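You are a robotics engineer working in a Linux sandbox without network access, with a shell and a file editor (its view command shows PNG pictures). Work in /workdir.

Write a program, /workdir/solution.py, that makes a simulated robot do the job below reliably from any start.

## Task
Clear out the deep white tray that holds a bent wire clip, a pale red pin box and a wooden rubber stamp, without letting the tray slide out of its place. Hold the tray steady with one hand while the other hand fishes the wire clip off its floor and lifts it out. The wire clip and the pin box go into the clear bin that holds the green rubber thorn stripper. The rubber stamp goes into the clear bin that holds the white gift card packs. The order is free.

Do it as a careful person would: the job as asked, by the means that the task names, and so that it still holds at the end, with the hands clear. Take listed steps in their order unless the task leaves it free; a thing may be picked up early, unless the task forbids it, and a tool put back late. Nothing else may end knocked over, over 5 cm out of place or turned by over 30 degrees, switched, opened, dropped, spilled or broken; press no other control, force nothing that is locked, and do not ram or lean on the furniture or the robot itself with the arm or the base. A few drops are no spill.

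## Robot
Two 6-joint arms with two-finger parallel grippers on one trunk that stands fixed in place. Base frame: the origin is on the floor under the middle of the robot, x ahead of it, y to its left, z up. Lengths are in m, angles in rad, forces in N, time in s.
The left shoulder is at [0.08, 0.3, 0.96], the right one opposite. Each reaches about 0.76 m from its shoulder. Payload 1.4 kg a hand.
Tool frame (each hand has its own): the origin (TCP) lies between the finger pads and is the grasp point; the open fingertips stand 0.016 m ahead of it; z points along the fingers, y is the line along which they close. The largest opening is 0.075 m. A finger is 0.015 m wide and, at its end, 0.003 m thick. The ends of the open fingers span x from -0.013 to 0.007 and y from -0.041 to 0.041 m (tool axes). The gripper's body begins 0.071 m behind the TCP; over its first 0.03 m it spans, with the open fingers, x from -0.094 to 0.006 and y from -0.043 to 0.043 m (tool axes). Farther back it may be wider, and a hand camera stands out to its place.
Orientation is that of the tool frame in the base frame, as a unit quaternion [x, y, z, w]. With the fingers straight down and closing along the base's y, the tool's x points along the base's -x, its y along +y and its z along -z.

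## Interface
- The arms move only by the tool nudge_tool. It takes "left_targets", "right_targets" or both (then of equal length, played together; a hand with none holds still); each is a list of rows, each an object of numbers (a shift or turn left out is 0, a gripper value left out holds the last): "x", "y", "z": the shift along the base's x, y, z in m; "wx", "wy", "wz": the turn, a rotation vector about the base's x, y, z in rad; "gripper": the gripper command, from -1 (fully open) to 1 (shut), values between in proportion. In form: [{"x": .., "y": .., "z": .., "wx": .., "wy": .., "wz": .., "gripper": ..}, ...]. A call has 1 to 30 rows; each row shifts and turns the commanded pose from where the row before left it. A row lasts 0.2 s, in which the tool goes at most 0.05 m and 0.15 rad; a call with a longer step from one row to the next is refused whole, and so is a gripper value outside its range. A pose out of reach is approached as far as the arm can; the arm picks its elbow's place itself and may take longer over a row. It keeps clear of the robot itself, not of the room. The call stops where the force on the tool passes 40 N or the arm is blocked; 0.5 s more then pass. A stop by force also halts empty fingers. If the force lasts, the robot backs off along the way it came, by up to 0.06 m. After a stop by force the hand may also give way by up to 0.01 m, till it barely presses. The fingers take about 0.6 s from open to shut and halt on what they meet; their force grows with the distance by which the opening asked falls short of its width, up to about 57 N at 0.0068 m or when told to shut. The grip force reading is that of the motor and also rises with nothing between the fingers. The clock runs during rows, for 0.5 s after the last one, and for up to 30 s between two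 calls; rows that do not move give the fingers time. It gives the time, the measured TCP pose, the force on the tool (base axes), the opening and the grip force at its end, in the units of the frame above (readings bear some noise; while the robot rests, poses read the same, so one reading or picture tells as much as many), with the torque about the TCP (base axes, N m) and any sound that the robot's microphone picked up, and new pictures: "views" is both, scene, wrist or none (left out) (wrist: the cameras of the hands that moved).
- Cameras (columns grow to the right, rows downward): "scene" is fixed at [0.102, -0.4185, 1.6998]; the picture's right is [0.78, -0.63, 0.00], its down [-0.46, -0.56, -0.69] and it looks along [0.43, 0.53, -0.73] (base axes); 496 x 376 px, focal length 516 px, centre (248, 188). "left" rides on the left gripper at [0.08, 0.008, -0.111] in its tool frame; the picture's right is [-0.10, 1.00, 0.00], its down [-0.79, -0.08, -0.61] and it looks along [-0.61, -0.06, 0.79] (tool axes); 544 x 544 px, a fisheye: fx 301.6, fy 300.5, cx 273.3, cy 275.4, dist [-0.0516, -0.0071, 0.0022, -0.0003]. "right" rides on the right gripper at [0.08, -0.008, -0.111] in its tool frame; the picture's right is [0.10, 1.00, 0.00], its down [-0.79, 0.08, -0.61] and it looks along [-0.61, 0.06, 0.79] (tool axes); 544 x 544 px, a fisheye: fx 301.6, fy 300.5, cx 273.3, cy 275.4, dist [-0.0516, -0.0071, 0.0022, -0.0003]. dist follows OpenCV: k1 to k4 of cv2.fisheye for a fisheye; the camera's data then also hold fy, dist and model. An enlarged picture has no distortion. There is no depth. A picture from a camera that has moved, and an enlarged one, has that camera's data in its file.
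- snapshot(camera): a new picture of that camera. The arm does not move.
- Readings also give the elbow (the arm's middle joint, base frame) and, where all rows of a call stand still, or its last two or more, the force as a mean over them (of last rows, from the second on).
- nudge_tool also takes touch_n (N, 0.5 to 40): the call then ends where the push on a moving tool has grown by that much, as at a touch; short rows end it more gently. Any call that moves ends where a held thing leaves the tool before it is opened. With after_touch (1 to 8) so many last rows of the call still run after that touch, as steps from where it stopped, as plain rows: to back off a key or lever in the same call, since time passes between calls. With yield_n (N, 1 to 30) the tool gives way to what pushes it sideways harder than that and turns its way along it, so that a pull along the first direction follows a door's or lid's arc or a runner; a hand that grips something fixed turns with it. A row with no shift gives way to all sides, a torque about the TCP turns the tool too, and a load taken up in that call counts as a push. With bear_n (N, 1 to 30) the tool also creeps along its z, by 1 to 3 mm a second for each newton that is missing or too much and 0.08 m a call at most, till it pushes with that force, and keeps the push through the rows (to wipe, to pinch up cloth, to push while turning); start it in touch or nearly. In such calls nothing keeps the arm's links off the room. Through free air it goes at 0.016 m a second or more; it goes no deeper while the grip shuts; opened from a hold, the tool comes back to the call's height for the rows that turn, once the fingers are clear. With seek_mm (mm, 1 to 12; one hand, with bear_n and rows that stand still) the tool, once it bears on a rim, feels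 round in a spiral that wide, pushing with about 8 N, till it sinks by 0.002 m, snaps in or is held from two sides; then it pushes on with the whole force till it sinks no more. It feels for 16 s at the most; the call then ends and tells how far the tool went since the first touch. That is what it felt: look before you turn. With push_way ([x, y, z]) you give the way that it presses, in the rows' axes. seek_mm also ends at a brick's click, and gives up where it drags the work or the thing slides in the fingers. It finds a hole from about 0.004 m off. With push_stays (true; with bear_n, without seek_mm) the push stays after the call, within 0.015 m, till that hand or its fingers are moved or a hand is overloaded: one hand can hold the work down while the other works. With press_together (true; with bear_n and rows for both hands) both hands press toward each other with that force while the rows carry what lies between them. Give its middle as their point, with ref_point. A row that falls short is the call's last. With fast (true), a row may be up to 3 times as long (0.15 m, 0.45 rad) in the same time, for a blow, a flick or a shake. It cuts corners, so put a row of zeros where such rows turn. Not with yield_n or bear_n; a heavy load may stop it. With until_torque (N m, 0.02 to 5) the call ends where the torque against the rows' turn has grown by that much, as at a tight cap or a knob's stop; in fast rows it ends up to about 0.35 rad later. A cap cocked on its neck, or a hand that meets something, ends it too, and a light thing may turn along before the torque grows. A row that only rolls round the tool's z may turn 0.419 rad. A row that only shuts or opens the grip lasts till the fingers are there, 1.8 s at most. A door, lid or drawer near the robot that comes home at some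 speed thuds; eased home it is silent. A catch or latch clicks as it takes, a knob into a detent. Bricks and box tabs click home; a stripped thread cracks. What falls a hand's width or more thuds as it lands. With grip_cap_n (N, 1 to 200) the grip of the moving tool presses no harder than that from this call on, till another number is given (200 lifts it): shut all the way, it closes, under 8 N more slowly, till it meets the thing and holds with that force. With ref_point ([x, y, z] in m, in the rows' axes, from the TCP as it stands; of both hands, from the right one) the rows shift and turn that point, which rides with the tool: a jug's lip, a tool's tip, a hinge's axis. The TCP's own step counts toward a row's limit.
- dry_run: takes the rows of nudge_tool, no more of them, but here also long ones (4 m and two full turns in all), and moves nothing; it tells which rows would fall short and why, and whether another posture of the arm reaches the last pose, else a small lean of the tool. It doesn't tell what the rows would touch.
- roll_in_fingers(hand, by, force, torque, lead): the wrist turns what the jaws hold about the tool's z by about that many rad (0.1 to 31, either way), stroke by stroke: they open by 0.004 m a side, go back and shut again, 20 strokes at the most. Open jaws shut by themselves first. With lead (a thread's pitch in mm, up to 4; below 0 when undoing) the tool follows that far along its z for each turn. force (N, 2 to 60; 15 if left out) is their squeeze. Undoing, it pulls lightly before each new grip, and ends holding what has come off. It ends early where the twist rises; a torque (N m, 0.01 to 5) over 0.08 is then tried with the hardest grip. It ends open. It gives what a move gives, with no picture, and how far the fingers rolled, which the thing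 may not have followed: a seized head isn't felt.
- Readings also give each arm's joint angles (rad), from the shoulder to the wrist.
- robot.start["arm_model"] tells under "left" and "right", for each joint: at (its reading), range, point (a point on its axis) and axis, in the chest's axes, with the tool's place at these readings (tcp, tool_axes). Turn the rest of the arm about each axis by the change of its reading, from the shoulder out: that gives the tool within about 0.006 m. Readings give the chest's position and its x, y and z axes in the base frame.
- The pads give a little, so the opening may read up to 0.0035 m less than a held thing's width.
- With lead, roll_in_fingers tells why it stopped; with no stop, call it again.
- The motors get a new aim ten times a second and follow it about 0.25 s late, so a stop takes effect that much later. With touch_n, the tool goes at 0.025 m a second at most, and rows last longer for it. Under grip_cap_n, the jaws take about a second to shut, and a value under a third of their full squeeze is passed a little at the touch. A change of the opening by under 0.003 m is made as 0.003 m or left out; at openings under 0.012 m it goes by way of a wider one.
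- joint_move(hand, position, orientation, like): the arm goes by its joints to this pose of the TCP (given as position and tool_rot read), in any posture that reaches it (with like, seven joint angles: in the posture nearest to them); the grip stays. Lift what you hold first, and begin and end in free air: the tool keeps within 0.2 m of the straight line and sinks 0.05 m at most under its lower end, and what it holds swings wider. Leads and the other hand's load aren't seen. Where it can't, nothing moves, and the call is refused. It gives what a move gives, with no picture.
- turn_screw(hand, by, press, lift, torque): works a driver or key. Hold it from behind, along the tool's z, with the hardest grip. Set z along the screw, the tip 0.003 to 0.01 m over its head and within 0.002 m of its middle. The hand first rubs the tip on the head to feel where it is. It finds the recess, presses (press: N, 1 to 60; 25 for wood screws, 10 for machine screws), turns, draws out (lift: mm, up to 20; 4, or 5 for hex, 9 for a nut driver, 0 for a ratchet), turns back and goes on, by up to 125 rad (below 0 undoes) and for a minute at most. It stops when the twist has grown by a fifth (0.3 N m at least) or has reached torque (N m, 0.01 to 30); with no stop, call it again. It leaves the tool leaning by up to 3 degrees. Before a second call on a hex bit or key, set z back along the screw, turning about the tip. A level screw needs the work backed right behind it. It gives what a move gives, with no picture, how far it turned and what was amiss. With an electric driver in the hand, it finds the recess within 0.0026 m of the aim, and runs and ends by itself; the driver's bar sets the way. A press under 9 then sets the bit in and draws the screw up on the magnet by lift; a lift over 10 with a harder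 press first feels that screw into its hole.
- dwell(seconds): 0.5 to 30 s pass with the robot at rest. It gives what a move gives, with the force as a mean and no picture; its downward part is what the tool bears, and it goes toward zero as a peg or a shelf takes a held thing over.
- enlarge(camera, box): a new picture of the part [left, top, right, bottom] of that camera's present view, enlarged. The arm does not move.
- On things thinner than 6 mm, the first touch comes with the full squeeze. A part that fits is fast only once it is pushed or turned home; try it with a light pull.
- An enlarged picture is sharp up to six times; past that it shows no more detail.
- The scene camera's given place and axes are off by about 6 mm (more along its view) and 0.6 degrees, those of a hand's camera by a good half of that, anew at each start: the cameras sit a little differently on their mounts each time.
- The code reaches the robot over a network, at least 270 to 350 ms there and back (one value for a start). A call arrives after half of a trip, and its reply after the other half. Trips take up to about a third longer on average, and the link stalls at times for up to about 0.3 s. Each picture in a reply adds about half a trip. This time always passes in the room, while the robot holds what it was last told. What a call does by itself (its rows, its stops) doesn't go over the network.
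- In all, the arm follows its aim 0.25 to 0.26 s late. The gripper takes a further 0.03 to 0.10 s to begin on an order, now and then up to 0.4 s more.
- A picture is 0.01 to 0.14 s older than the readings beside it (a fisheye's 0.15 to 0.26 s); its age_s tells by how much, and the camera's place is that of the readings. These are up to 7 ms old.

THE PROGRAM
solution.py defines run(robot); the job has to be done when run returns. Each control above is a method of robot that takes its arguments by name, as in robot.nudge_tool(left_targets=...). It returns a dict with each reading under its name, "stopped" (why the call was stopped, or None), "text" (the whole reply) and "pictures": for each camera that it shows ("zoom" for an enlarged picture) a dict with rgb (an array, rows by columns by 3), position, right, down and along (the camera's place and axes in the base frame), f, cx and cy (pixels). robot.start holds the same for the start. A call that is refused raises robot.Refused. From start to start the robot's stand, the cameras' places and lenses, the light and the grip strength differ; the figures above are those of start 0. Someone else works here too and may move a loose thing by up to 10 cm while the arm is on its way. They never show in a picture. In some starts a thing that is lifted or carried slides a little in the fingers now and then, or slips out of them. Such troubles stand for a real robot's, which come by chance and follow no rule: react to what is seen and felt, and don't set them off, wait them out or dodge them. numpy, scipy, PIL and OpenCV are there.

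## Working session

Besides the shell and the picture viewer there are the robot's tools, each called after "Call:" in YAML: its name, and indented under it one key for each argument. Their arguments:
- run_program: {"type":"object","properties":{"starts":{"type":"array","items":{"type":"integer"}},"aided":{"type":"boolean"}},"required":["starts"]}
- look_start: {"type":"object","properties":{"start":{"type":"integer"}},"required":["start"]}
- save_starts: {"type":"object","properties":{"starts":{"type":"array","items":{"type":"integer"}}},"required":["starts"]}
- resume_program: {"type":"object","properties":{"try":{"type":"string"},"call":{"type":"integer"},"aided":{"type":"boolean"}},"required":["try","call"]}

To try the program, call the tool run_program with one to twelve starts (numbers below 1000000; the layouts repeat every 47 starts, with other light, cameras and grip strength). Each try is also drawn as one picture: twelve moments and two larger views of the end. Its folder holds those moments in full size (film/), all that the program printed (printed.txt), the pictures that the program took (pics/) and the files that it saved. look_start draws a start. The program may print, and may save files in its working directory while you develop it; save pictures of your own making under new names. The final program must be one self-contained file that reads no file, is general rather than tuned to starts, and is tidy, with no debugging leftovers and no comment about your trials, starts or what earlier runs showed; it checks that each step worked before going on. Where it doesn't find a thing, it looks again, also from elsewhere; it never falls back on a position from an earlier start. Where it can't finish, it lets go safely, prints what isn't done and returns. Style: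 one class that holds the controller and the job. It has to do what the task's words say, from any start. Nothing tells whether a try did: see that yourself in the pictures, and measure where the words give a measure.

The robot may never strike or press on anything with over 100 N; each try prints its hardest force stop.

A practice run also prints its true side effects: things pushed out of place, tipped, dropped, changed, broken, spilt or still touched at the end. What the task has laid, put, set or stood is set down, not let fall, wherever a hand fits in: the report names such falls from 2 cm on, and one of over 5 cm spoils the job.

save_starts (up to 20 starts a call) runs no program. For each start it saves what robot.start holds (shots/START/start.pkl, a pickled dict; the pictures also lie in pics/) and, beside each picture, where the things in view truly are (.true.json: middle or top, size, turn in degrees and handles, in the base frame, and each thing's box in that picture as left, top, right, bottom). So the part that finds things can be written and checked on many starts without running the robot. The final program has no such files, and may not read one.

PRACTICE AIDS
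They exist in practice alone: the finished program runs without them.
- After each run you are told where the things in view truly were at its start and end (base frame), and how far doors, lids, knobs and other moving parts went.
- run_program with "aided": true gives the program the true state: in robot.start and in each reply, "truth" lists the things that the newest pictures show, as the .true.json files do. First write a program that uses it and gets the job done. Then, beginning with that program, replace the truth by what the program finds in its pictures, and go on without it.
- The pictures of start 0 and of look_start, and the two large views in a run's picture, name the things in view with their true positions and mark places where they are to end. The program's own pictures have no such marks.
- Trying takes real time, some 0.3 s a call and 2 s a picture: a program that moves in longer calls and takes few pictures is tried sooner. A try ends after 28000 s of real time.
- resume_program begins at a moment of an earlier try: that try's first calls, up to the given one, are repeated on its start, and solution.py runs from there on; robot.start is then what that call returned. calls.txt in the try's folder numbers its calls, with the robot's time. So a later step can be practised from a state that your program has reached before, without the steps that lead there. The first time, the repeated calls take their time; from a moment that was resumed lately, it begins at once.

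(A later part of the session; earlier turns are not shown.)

View /workdir/view/m.png

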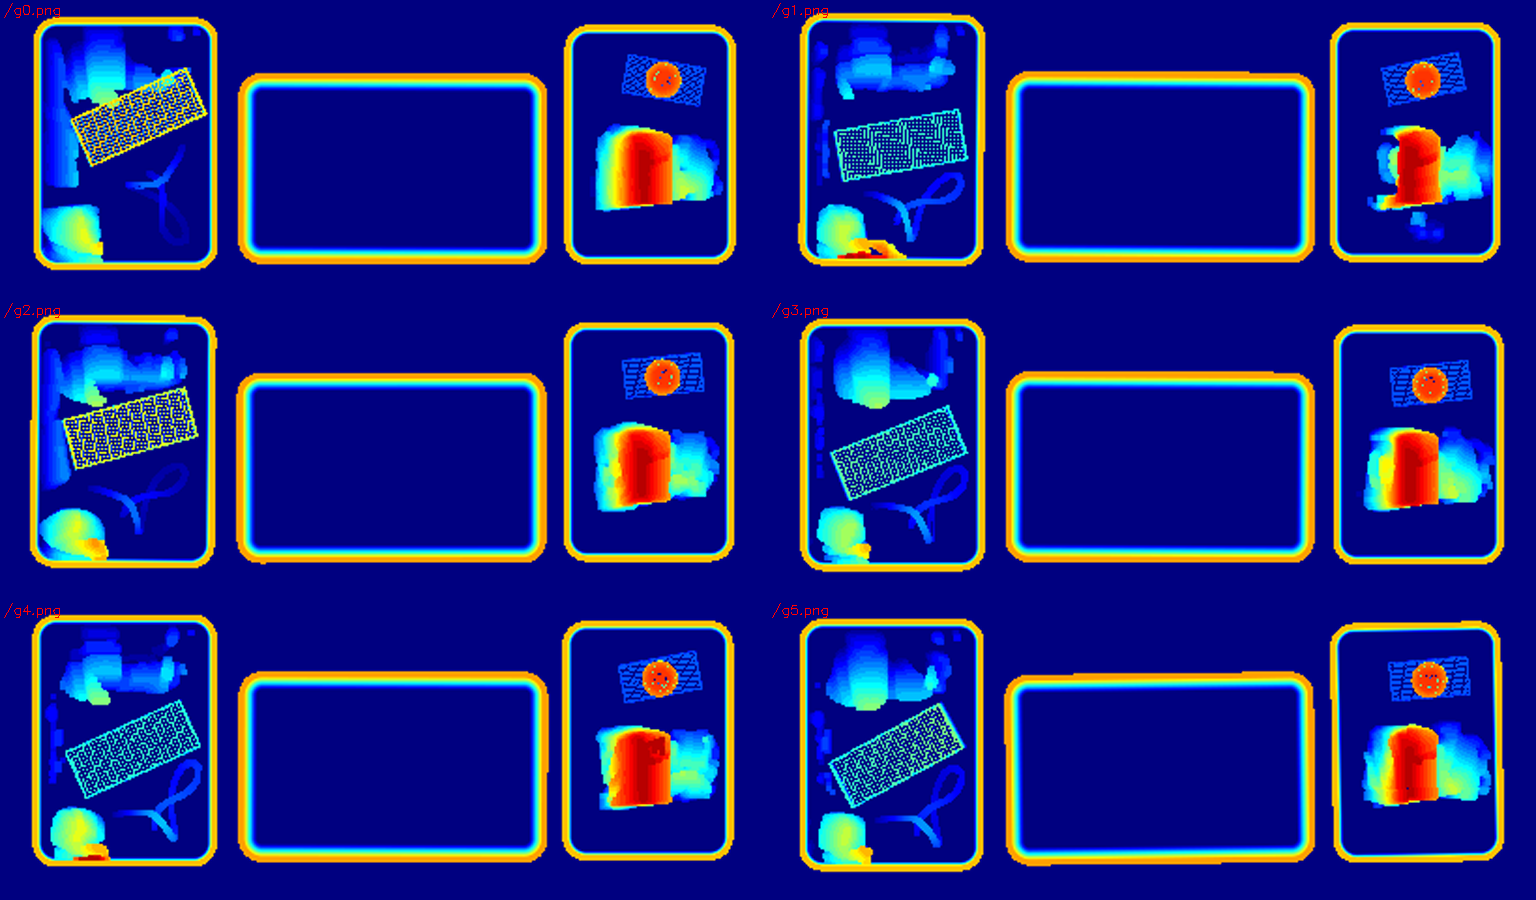

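```bash
cd /workdir && ls src dev && wc -l src/* && cat dev/build.sh && cat src/a_geo.py src/b_things.py
```

```text
dev:
V.pkl
Z.pkl
allr.pkl
base.py
build.sh
cam.py
clip.pkl
dbg.py
fit.py
kin.py
lib.py
mont.py
mount.pkl
off.pkl
p1.py
summ.py
t1.py
t10.py
t11.py
t12.py
t13.py
t2.py
t3.py
t4.py
t5.py
t6.py
t7.py
t8.py
t9.py
tail_exp1.py
tail_exp2.py
tail_exp3.py
u1.py
u10.py
u2.py
u3.py
u4.py
u5.py
u6.py
u7.py
u8.py
u9.py
v1.py
v2.py
v3.py
v4.py
v5.py
v6.py
v7.py
v8.py
v9.py

src:
a_geo.py
b_things.py
c_pic.py
c_things.py
d_arm.py
e_plan.py
f_job.py
  101 src/a_geo.py
   91 src/b_things.py
  198 src/c_pic.py
  121 src/c_things.py
   51 src/d_arm.py
  172 src/e_plan.py
  161 src/f_job.py
  895 total
#!/bin/bash
cd /workdir; cat src/[a-y]_*.py > main.py
if [ -n "$1" ]; then cat main.py dev/$1 > solution.py; else cat src/z_*.py >> main.py; cp main.py solution.py; fi
python3 -m pyflakes solution.py 2>/dev/null | head; python3 -c "import ast;ast.parse(open('solution.py').read())"; wc -l solution.py
"""Clears a tray into two bins with a two-armed robot.

The scene camera finds the tray, the bins and the things.  The tray's rim, seen by a hand's
camera, tells where that hand truly is.  Grips and places are chosen against a model of the
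hand and of all that stands near.  Lengths are in m; headings and tilts are in degrees.
"""
from types import SimpleNamespace

import cv2
import numpy as np
from scipy import ndimage
from scipy.spatial import ConvexHull, cKDTree
from scipy.spatial.transform import Rotation

inv = np.linalg.inv
norm = np.linalg.norm
UP = np.array([0.0, 0.0, 1.0])

TABLE = 0.900
FLOOR = TABLE + 0.004
SAFE_HEIGHT = TABLE + 0.125
WORK_MIDDLE, WORK_REACH = np.array([0.6, 0.0]), np.array([0.13, 0.38])
# Containers: half the size of the rim, its height, the slope of the walls, and the colours of what they hold.
TRAY = dict(name="tray", half=np.array([0.0742, 0.1217]), rim=TABLE + 0.070, lean=0.15, marks=("red", "wood"))
TOOL_BIN = dict(name="bin with the thorn stripper", half=np.array([0.0988, 0.0718]), rim=TABLE + 0.067, lean=0.05,
                marks=("green",))
CARD_BIN = dict(name="bin with the gift cards", half=np.array([0.0938, 0.0663]), rim=TABLE + 0.067, lean=0.05,
                marks=("cream",))
CORNER = 0.017
BEAD = 0.0022

FULL_OPENING = 0.075
STRETCH = np.array([0, 0, 0.42, 0, 0, 0])  # the elbow stays this far from straight
SPARE = 0.12  # and every joint, if it can, this far from its end
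# A finger from its tip back: tool z, tool x of its sloping edge, thickness.  Its other edge is straight.
FINGER = np.array([[0.016, -0.0080, 0.0025], [0.0087, -0.0105, 0.0026], [0.0027, -0.0161, 0.0037],
                   [-0.0033, -0.0204, 0.0047], [-0.0113, -0.0256, 0.0062], [-0.0193, -0.0310, 0.0090],
                   [-0.0273, -0.0362, 0.0124], [-0.0353, -0.0419, 0.0157], [-0.0433, -0.0475, 0.0191],
                   [-0.0513, -0.0562, 0.0223], [-0.0600, -0.0700, 0.0250], [-0.0710, -0.0800, 0.0250]])
FINGER_EDGE, FINGER_TIP = 0.0064, 0.016


# ---------------------------------------------------------------- poses (4 x 4, or stacks of them)

def turn(vector):
    vector = np.asarray(vector, float)
    matrices = Rotation.from_rotvec(vector.reshape(-1, 3)).as_matrix()
    return matrices.reshape(vector.shape[:-1] + (3, 3))


def pose(position, rotation=np.eye(3)):
    position = np.asarray(position, float)
    result = np.zeros(np.broadcast_shapes(position.shape[:-1], rotation.shape[:-2]) + (4, 4))
    result[..., :3, :3], result[..., :3, 3], result[..., 3, 3] = rotation, position, 1
    return result


def about_z(degrees):
    return turn(np.radians(degrees)[..., None] * UP)


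def tool_axes(heading, tilt, roll=0.0):
    """Fingers leaning forward from straight down by tilt, toward heading."""
    lean = turn(np.radians(tilt)[..., None] * np.array([0, -1, 0]))
    return about_z(heading) @ lean @ np.diag([-1.0, 1.0, -1.0]) @ about_z(roll)


def carry(frame, points):
    return points @ np.swapaxes(frame[..., :3, :3], -1, -2) + frame[..., None, :3, 3]


def nudged(frame, step):
    """The frame shifted by step[:3] and turned about its own origin by step[3:]."""
    return pose(frame[..., :3, 3] + step[..., :3], turn(step[..., 3:]) @ frame[..., :3, :3])


def raised(frame, height):
    return pose(frame[..., :3, 3] + np.asarray(height)[..., None] * UP, frame[..., :3, :3])


def step_between(start, end):
    rotation = end[..., :3, :3] @ np.swapaxes(start[..., :3, :3], -1, -2)
    vector = Rotation.from_matrix(rotation.reshape(-1, 3, 3)).as_rotvec()
    shift = end[..., :3, 3] - start[..., :3, 3]
    return np.concatenate([shift, vector.reshape(shift.shape)], -1)


def yaw_of(frame):
    return np.degrees(np.arctan2(frame[..., 1, 0], frame[..., 0, 0]))


def grid(*axes):
    return np.stack(np.meshgrid(*axes, indexing="ij"), -1).reshape(-1, len(axes))


def resample(line, spacing):
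    lengths = np.r_[0, np.cumsum(norm(np.diff(line, axis=0), axis=1))]
    stops = np.linspace(0, lengths[-1], int(lengths[-1] / spacing) + 2)
    return np.column_stack([np.interp(stops, lengths, column) for column in line.T])


# ---------------------------------------------------------------- shapes, as points on them

def scatter(count):
    """Points in the unit cube, any leading run of which is spread evenly."""
    return np.arange(count)[:, None] * 1.2207440846 ** -np.arange(1.0, 4.0) % 1


def block(half, centre=(0, 0, 0), count=6000):
    """Rows of a surface point and its normal times the area that it stands for."""
    normals = np.vstack([np.eye(3), -np.eye(3)])[np.arange(count) % 6]
    points = np.where(normals, normals, 2 * scatter(count)[np.arange(count) // 6] - 1) * half
    return np.hstack([points + centre, normals * 24 * np.prod(half) / half / count])


def lathe(profile, count):
    """As block, for a round thing about the z axis with this (radius, height) profile."""
    line = resample(np.insert(np.array(profile, float), 1, 0, 1), 0.0005)
    normals = np.cross([0, 1, 0], np.gradient(line, axis=0)) * line[:, :1] * 2 * np.pi * len(line) / count
    along, around, _ = scatter(count).T
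    rows = np.stack([line, normals], 1)[(along * len(line)).astype(int)]
    return carry(pose(np.zeros(3), about_z(360 * around)), rows).reshape(-1, 6)


def resting_poses(points):
    """The poses in which a thing with its weight at the origin lies on the plane z = 0."""
    planes = ConvexHull(points).equations
    poses = []
    for *normal, offset in planes:
        normal = np.array(normal)
        stable = (planes[:, :3] @ (-offset * normal) + planes[:, 3]).max() < 2e-4
        if stable and all(other[2, :3] @ normal > -0.97 for other in poses):
            poses.append(pose(-offset * UP, Rotation.align_vectors([-UP], [normal])[0].as_matrix()))
    return np.array(poses)


def make_thing(name, colour, skin, holds, middle, squeeze, radius=0.0):
    """Holds are the places to grip; middle is the centre of weight, which becomes the origin."""
    points = skin[:, :3] - middle
    directions = grid(*[np.arange(-3, 4)] * 3)
    corners = points[np.unique((directions @ points.T).argmax(1))]
    return SimpleNamespace(
        name=name, colour=colour, points=points, facets=skin[:, 3:], corners=corners,
        holds=np.array(holds) - middle, rests=raised(resting_poses(corners), radius),
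        squeeze=squeeze, radius=radius, frame=None)


def pin_box():
    holds = np.vstack([np.zeros((1, 3)), 0.007 * np.eye(3), -0.007 * np.eye(3)])
    return make_thing("pin box", "red", block([0.05, 0.02, 0.02]), holds, np.zeros(3), 15)


def rubber_stamp():
    handle = lathe([(0.0105, 0.020), (0.007, 0.028), (0.007, 0.044), (0.0135, 0.052), (0.0135, 0.070),
                    (0.008, 0.0775), (0.0, 0.078)], 3000)
    skin = np.hstack([block([0.031, 0.015, 0.0095], [0, 0, 0.0095], 3000), handle]).reshape(-1, 6)
    holds = [[0, 0, height] for height in (0.010, 0.034, 0.058, 0.063)]
    return make_thing("rubber stamp", "wood", skin, holds, np.array([0, 0, 0.026]), 25)


def wire_clip():
    line = 0.001 * np.array([
        [33, 91, 5], [28, 86, 8], [22, 82, 12], [15, 78, 16.5], [9, 74.5, 21], [1.5, 74, 24], [-6.5, 76.5, 24],
        [-13, 79.5, 20], [-18.5, 83, 14.5], [-18.5, 81, 8], [-13, 75, 6], [-7.5, 68.5, 6.5], [-2.5, 62, 8],
        [1.5, 54.5, 7.5], [4.5, 46.5, 6], [6, 38.5, 5.7], [5.5, 30, 5.7], [1.5, 23, 6.2], [-6, 24, 6.7],
        [-10, 31.5, 7], [-10.5, 39.5, 8], [-8, 47, 10], [-3.5, 54, 12.5], [1, 61, 14], [3.5, 69, 13.5],
        [3, 77, 11.5], [0, 84, 8]])
    points = resample(line, 0.001)
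    points = points[np.argsort(np.arange(len(points)) * 0.618034 % 1)]
    return make_thing("wire clip", "wire", points, points[:55], points.mean(0), 25, radius=0.0016)


def finger_points(openings):
    finger = []
    for z, sloping, thickness in resample(FINGER, 0.006):
        across = np.linspace(sloping, FINGER_EDGE, int((FINGER_EDGE - sloping) / 0.014) + 2)
        finger += [[x, thickness, z] for x in across] + [[FINGER_EDGE, 0, z]]
    finger = np.array(finger) + np.asarray(openings)[..., None, None] * [0, 0.5, 0]
    finger[..., 2] = np.minimum(finger[..., 2], FINGER_TIP - 0.23 * (finger[..., 0] - FINGER[0, 1]))
    return np.concatenate([finger, finger * [1, -1, 1]], -2)


def hand_points(openings):
    """For each opening: points on the fingers, the gripper's body and the camera with its boom."""
    fingers = finger_points(openings)
    body = np.vstack([grid(np.linspace(-0.094, 0.006, 7), np.linspace(-0.047, 0.047, 7), [-0.072]),
                      grid([-0.075, -0.012], [-0.03, 0, 0.03], np.linspace(-0.16, -0.09, 5)),
                      grid(np.linspace(-0.01, 0.07, 10), [-0.012, 0.012], [-0.116]),
                      grid(np.linspace(0.072, 0.106, 4), np.linspace(-0.024, 0.024, 5), [-0.108, -0.124, -0.14])])
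    return np.concatenate([fingers, np.broadcast_to(body, fingers.shape[:-2] + body.shape)], -2)
```

```bash
cd /workdir && cat src/c_pic.py src/c_things.py
```

```text
# ---------------------------------------------------------------- pictures

def view_of(picture, frame=None):
    """A picture with its camera; frame, where given, replaces the camera's reported place."""
    if frame is None:
        axes = np.column_stack([picture[key] for key in ("right", "down", "along")])
        frame = pose(picture["position"], Rotation.from_matrix(axes).as_matrix())
    view = SimpleNamespace(
        frame=frame, rgb=picture["rgb"].astype(np.float32),
        focal=np.array([picture["f"], picture.get("fy", picture["f"])]),
        centre=np.array([picture["cx"], picture["cy"]]),
        fisheye=picture["dist"] if picture.get("model") == "fisheye" else None)
    if view.fisheye is not None:
        rows, columns = np.indices(view.rgb.shape[:2])
        radius = np.hypot(columns - view.centre[0], rows - view.centre[1])
        view.rgb[radius > 0.985 * view.focal[0]] = np.nan
    return view


def project(view, points):
    local = (points - view.frame[:3, 3]) @ view.frame[:3, :3]
    if view.fisheye is None:
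        return local[..., :2] / np.maximum(local[..., 2:], 1e-3) * view.focal + view.centre
    radius = np.hypot(local[..., 0], local[..., 1]) + 1e-12
    angle = np.arctan2(radius, local[..., 2])
    bent = angle * np.polyval([*view.fisheye[::-1], 1.0], angle ** 2)
    return local[..., :2] * (bent / radius)[..., None] * view.focal + view.centre


def sample(image, pixels, outside=np.nan):
    flat = (pixels.reshape(-1, pixels.shape[-2], 2) - 0.5).astype(np.float32)
    values = cv2.remap(image, flat, None, cv2.INTER_LINEAR, borderValue=(outside,) * 3)
    return values.reshape(pixels.shape[:-1] + image.shape[2:])


def log_gray(rgb):
    return np.log(rgb.mean(-1) + 12)


def chroma(rgb):
    """The log ratios red : green and green : blue."""
    logs = np.log(cv2.GaussianBlur(rgb, (0, 0), 0.8) + 8)
    return logs[..., :2] - logs[..., 1:]


def colour_cast(view, spots):
    """The commonest chroma at these spots of the table, whose top is neutral."""
    pixels = project(view, spots)
    light = sample(view.rgb.max(-1), pixels)
    usable = (light > 70) & (light < 245)
    counts, *edges = np.histogram2d(*sample(chroma(view.rgb), pixels)[usable].T, 121, [[-0.3025, 0.3025]] * 2)
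    peak = np.unravel_index(ndimage.gaussian_filter(counts, 2).argmax(), counts.shape)
    return edges[0][list(peak)] + 0.0025


def level_plane(frame, half, cell):
    """A raster of points in the frame's x-y plane."""
    xs, ys = (np.arange(-round(h / cell), round(h / cell) + 1) * cell for h in half)
    return carry(frame, grid(xs, ys, [0.0])).reshape(len(xs), len(ys), 3)


def straight_edges(flat, axis, cell, length):
    """How much of this length (in cells) shows a line that runs across the axis."""
    ridge = ndimage.gaussian_filter1d(flat, max(0.0012 / cell, 0.8), axis, order=2)
    ridge = np.nan_to_num(ridge / (np.abs(ridge) + 0.015))
    ridge = np.abs(ndimage.uniform_filter1d(ridge, round(0.03 / cell), 1 - axis))
    ridge = ndimage.uniform_filter1d(ridge, round(length), 1 - axis)
    return ndimage.gaussian_filter1d(ridge, 0.0015 / cell, axis) + 0.001


def find_outline(views, shape, centre, reach, yaws, cell, marks=(), others=()):
    """The level rectangle of straight edges that best matches a container's rim.

    It has to hold some of each of the marks (colours) and to keep clear of the others.
    """
    grays = [log_gray(view.rgb) for view in views]
    maps = [colours(view) for view in views] if marks else []
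    spans = np.round(shape.half / cell).astype(int)
    inner = np.s_[spans[0]:-spans[0], spans[1]:-spans[1]]

    def covered(values):
        return ndimage.uniform_filter(values, 2 * spans)[inner] * 4 * shape.half.prod()

    best = SimpleNamespace(score=-np.inf)
    for yaw in yaws:
        axes = about_z(yaw)
        plane = level_plane(pose([*centre, shape.rim], axes), shape.half + np.abs(axes[:2, :2]) @ reach, cell)
        flats = [sample(gray, project(view, plane)) for view, gray in zip(views, grays)]
        centres = plane[inner]
        scores = 1.0 * (np.abs(centres[..., :2] - centre) <= reach).all(-1)
        for axis in (0, 1):
            edges = np.mean([straight_edges(flat, axis, cell, 1.6 * spans[1 - axis]) for flat in flats], 0)
            scores *= (np.roll(edges, spans[axis], axis) * np.roll(edges, -spans[axis], axis))[inner] ** 0.25
        for mark in marks:
            shown = [sample(colour[mark], project(view, plane - 0.025 * UP), 0) for view, colour in zip(views, maps)]
            scores *= ramp(covered(np.mean(shown, 0)), 0, 0.0005)
        for other in others:
            scores *= covered(1.0 * inside(other, plane)) < 0.0004
        peak = np.unravel_index(scores.argmax(), scores.shape)
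        if scores[peak] > best.score:
            best = SimpleNamespace(score=scores[peak], frame=pose(centres[peak], axes))
    return best


def rim_points():
    """Points along the middle of the tray's rolled rim, in the tray's frame."""
    angles = np.radians(grid([0, 90, 180, 270], np.linspace(1, 89, 10)).sum(1))
    outward = np.column_stack([np.cos(angles), np.sin(angles)])
    corners = np.sign(outward) * (TRAY["half"] - CORNER) + CORNER * outward
    return resample(np.pad(np.vstack([corners, corners[:1]]), [(0, 0), (0, 1)]), 0.005)[:-1]


def rim_evidence(view, gray, tray, span):
    """How much each rim point's surroundings look like a bright bead, by sideways offset (px)."""
    points = carry(tray, rim_points())
    tangents = np.roll(points, -1, 0) - np.roll(points, 1, 0)
    tangents /= norm(tangents, axis=1, keepdims=True)
    pixels = project(view, points)
    along = project(view, points + 0.001 * tangents) - pixels
    scale = norm(along, axis=1, keepdims=True)
    along /= scale
    side = np.cross(tangents, points - view.frame[:3, 3])
    side *= BEAD * np.sign((side * np.cross(tangents, UP)).sum(1, keepdims=True)) / norm(side, axis=1, keepdims=True)
    across = along[:, ::-1] * [-1, 1]
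    radius = ((project(view, points + side) - pixels) * across).sum(1, keepdims=True)
    across, radius = across * np.sign(radius), np.abs(radius)
    offsets = np.arange(-span, span + 0.01, 0.5)
    probe = (np.clip(0.35 * radius, 1.0, 2.5) * across)[:, None]
    table = 0
    for sign, weight in ((-1, 1.0), (1, 0.6)):
        edge = pixels[:, None] + across[:, None] * (offsets + sign * radius)[..., None]
        spots = [edge + (shift * np.clip(scale, 1, 3) * along)[:, None] for shift in (-1.2, 0, 1.2)]
        rise = sign * np.nan_to_num(np.mean([sample(gray, s - probe) - sample(gray, s + probe) for s in spots], 0))
        table = table + weight * np.where(rise > 0, 1, 0.5) * rise / (np.abs(rise) + 0.1)
    moved = project(view, carry(nudged(tray, 1e-4 * np.eye(6)), rim_points()))
    return table, ((moved - pixels) * across).sum(-1).T / 1e-4


def fit_rim(view, tray, covariance, rng):
    """The step from the tray's expected pose to the one that the picture shows."""
    gray, precision = log_gray(view.rgb), inv(covariance)

    def evidence(table, offsets):
        columns = np.clip(2 * offsets + table.shape[1] // 2, 0, table.shape[1] - 1.001)
        whole, rows = columns.astype(int), np.arange(len(table))
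        return table[rows, whole] + (table[rows, whole + 1] - table[rows, whole]) * (columns - whole)

    def climb(origin, steps, span, blurs):
        table, jacobian = rim_evidence(view, gray, nudged(tray, origin), span)
        for blur in blurs:
            soft = ndimage.gaussian_filter1d(ndimage.maximum_filter1d(table, int(2 * blur) | 1, 1), blur, 1)
            spread = np.linalg.cholesky(inv(jacobian.T @ jacobian / len(table) / (0.45 * blur) ** 2 + 4 * precision))
            for shrink in (1.0, 0.7, 0.5):
                trials = steps[:, None] + shrink * rng.normal(size=(len(steps), 30 if len(steps) < 99 else 1, 6)) @ spread.T
                trials[:, 0] = steps
                scores = 100 * evidence(soft, (trials - origin) @ jacobian.T).mean(-1)
                scores -= 0.5 * (trials @ precision * trials).sum(-1)
                order = np.argsort(-scores.max(1))[:40]
                steps, scores = trials[order, scores.argmax(1)[order]], scores.max(1)[order]
        seen = evidence(table, (steps[0] - origin) @ jacobian.T) > 0.6
        return SimpleNamespace(steps=steps, step=steps[0], score=scores[0], jacobian=jacobian, seen=seen)

    guesses = 0.9 * rng.multivariate_normal(np.zeros(6), covariance, 8000)
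    rough = climb(np.zeros(6), guesses, 80, (6, 5, 3, 2))
    starts = [np.zeros(6)]
    for step in rough.steps:
        if all(np.sqrt(np.mean((rough.jacobian @ (step - other)) ** 2)) > 3 for other in starts):
            starts.append(step)
    fits = []
    for step in starts[:5]:
        step = climb(step, np.tile(step, (4, 1)), 16, (5, 3, 2)).step
        fits.append(climb(step, np.tile(step, (4, 1)), 8, (2, 1, 0.5, 0.25)))
    return max(fits, key=lambda fit: fit.score)


def fit_fingers(views):
    """The shift of the open fingers from where these views, given in the tool's frame, expect them."""
    z, sloping, thickness = FINGER[1:10].T
    points, outward = [], []
    for sign in (-1, 1):
        inner = np.full_like(z, sign * FULL_OPENING / 2)
        points += [np.column_stack([np.full_like(z, FINGER_EDGE), inner + sign * thickness, z]),
                   np.column_stack([sloping, inner, z]), [[FINGER_EDGE, sign * 0.039, 0.0127]] * 2]
        outward += [[[0, sign, 0]] * len(z), [[0, -sign, 0]] * len(z), [UP] * 2]
    points, outward = np.vstack(points), np.vstack(outward)
    shift = np.zeros(3)
    for cell, probe in ((0.0015, 0.0012), (0.0003, 0.0005)):
        shifts = shift + grid(*[np.arange(-8, 9) * cell] * 3)
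        scores = -0.5 * (shifts ** 2).sum(1) / 0.01 ** 2
        for view in views:
            gray = cv2.GaussianBlur(log_gray(view.rgb), (0, 0), 0.7)
            outside, inside = (sample(gray, project(view, points + shifts[:, None] + sign * probe * outward))
                               for sign in (1, -1))
            scores += np.tanh(1.2 * np.nan_to_num(outside - inside)).sum(1)
        shift = shifts[scores.argmax()]
    return shift


# ---------------------------------------------------------------- finding things in pictures

def ramp(values, low, high):
    return np.clip((values - low) / (high - low), 0, 1)


def colours(view):
    """For each pixel, from 0 to 1: how red, wooden, green, cream, tinted at all, and light it is."""
    rg, gb = np.moveaxis(chroma(view.rgb) - view.cast, -1, 0)
    gray = view.rgb.mean(-1)
    redness, brownness = rg - 1.5 * np.maximum(gb, 0), np.minimum(1.25 * rg, gb)
    red, light = ramp(redness, 0.1, 0.3), ramp(gray / np.nanpercentile(gray, 85), 0.35, 0.5)
    maps = dict(red=red, wood=ramp(brownness, 0.1, 0.2) * ramp(gb - 2.5 * rg, 0.1, 0) * (1 - red),
                green=ramp(-rg, 0.15, 0.3), tinted=ramp(np.abs(rg), 0.06, 0.14), light=light,
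                cream=light * ramp(np.abs(gb - 0.05), 0.04, 0.02) * ramp(np.abs(rg - 0.02), 0.06, 0.04))
    return {name: np.nan_to_num(values).astype(np.float32) for name, values in maps.items()}


def evidence_of(thing, view, scale):
    """Above 0 where the picture looks like the thing, below 0 where it shows bare ground (scale: px per m)."""
    maps = colours(view)
    bare = maps["light"] * (1 - maps["tinted"])
    if thing.colour != "wire":
        return maps[thing.colour] - 0.8 * bare
    gray = np.nan_to_num(cv2.GaussianBlur(log_gray(view.rgb), (0, 0), 0.3 * thing.radius * scale))
    size = int(5 * thing.radius * scale + 2) | 1
    depth = cv2.morphologyEx(gray, cv2.MORPH_BLACKHAT, cv2.getStructuringElement(cv2.MORPH_ELLIPSE, (size, size)))
    line = np.tanh(depth / 0.3) * (gray > 0) * (1 - maps["red"]) * (1 - maps["wood"]) * (1 - maps["green"])
    return line - 0.3 * bare * (1 - line)


def inside(container, points, margin=0.0):
    local = (points - container.frame[:3, 3]) @ container.frame[:3, :2]
    return (np.abs(local) < container.half - margin).all(-1)


def behind_wall(tray, eye, points, margin=BEAD):
    depth = tray.rim - points[..., 2:]
    crossing = points + (eye - points) * depth / np.maximum(eye[2] - points[..., 2:], 1e-3)
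    return (depth[..., 0] > 0) & (inside(tray, points) != inside(tray, crossing, margin))


def fit_thing(thing, views, seeds, penalty, tray, rng):
    """The pose near one of the seeds in which the thing's outline best matches the views.

    Its match is about 1 for each view that shows all of the thing there.
    """
    def match(frames, images, count):
        points, total = carry(frames, thing.points[:count]), 0
        for view, image, distance in zip(views, images, distances):
            eye = view.frame[:3, 3]
            values = sample(image, project(view, points), 0) * ~behind_wall(tray, eye, points)
            if thing.facets.size:
                rays, facets = (points - eye) @ frames[:, :3, :3], thing.facets[:count]
                values = values * np.abs((rays * facets).sum(-1)) * (rays ** 2).sum(-1) ** -1.5
                values *= 2 * distance ** 2 / norm(facets, axis=1).mean()
            total = total + values.mean(-1)
        return total

    def rate(frames, images, count, weight):
        parts = np.array_split(frames, len(frames) // 2000 + 1)
        return np.concatenate([match(part, images, count) - weight * penalty(part) for part in parts])

    frames = seeds
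    for blur, count, keep in ((0.005, 40, 150), (0.003, 80, 30), (0.0015, 300, 6), (0.0007, 800, 1)):
        distances = [norm(view.frame[:3, 3] - np.median(frames[:, :3, 3], 0)) for view in views]
        images = []
        for view, distance in zip(views, distances):
            scale = view.focal[0] / distance
            image = evidence_of(thing, view, scale)
            if thing.colour == "wire":
                image = ndimage.maximum_filter(image, int(blur * scale) | 1)
            images.append(cv2.GaussianBlur(image, (0, 0), 0.7 * blur * scale))
        scores = rate(frames, images, count, len(views))
        order = np.argsort(-scores)[:keep]
        frames, scores = frames[order], scores[order]
        for shrink in np.geomspace(1.2, 0.3, 8 if keep > 1 else 16):
            steps = rng.normal(size=(len(frames), max(12, 60 // keep), 6)) * shrink * blur * np.repeat([1, 25], 3)
            steps[:, ::2, 2:5] = 0
            steps[:, 0] = 0
            trials = nudged(frames[:, None], steps)
            scores = rate(trials.reshape(-1, 4, 4), images, count, len(views)).reshape(len(frames), -1)
            frames = trials[np.arange(len(frames)), scores.argmax(1)]
    return SimpleNamespace(frame=frames[0], match=match(frames, images, count)[0])


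def lying_poses(thing, places, yaws):
    turned = pose(np.zeros(3), about_z(yaws))[:, None] @ thing.rests
    return (pose(places)[:, None] @ turned.reshape(-1, 4, 4)).reshape(-1, 4, 4)


def underside(thing, frames):
    return carry(frames, thing.corners)[..., 2].min(-1) - thing.radius


def lean_of(thing, frames):
    """The angle (rad) from the nearest of the thing's resting poses."""
    return np.arccos(np.minimum((frames[..., 2, :3] @ thing.rests[:, 2, :3].T).max(-1), 1))


def contents_of(container, views, tray):
    """Points of whatever stands in a clear bin: the room that no view sees through to bare or green ground."""
    heights = np.arange(FLOOR + 0.003, container.rim + 0.028, 0.003)
    floor = level_plane(pose([*container.frame[:2, 3], 0], container.frame[:3, :3]), container.half - 0.004, 0.0015)
    room = floor + heights[:, None, None, None] * UP
    free = np.zeros(room.shape[:-1])
    for view in views:
        hidden = behind_wall(tray, view.frame[:3, 3], room, -BEAD)
        spots = room[0][~hidden[0]]
        gray = view.rgb.mean(-1)
        rg, gb = np.moveaxis(cv2.GaussianBlur(chroma(view.rgb) - colour_cast(view, spots), (0, 0), 1.5), -1, 0)
        level = np.nanpercentile(sample(gray, project(view, spots)), 60)
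        bare = ramp(gb, 0.022, 0.008) * ramp(np.maximum(-gb, np.abs(rg)), 0.05, 0.03) * ramp(gray / level, 0.5, 0.65)
        bare *= cv2.dilate(view.rgb.max(-1), np.ones((3, 3))) < 240
        bare = np.nan_to_num(np.maximum(bare, ramp(-rg, 0.4, 0.6))).astype(np.float32)
        free += sample(cv2.GaussianBlur(bare, (0, 0), 1.5), project(view, room), 0) * ~hidden
    solid = ndimage.binary_opening(np.pad(free < 0.7, 1, "edge"), np.ones((2, 3, 3)))[1:-1, 1:-1, 1:-1]
    parts = ndimage.label(solid)[0]
    return room[solid & (np.isin(parts, parts[:3]) | (np.bincount(parts.ravel())[parts] > 700))]
```

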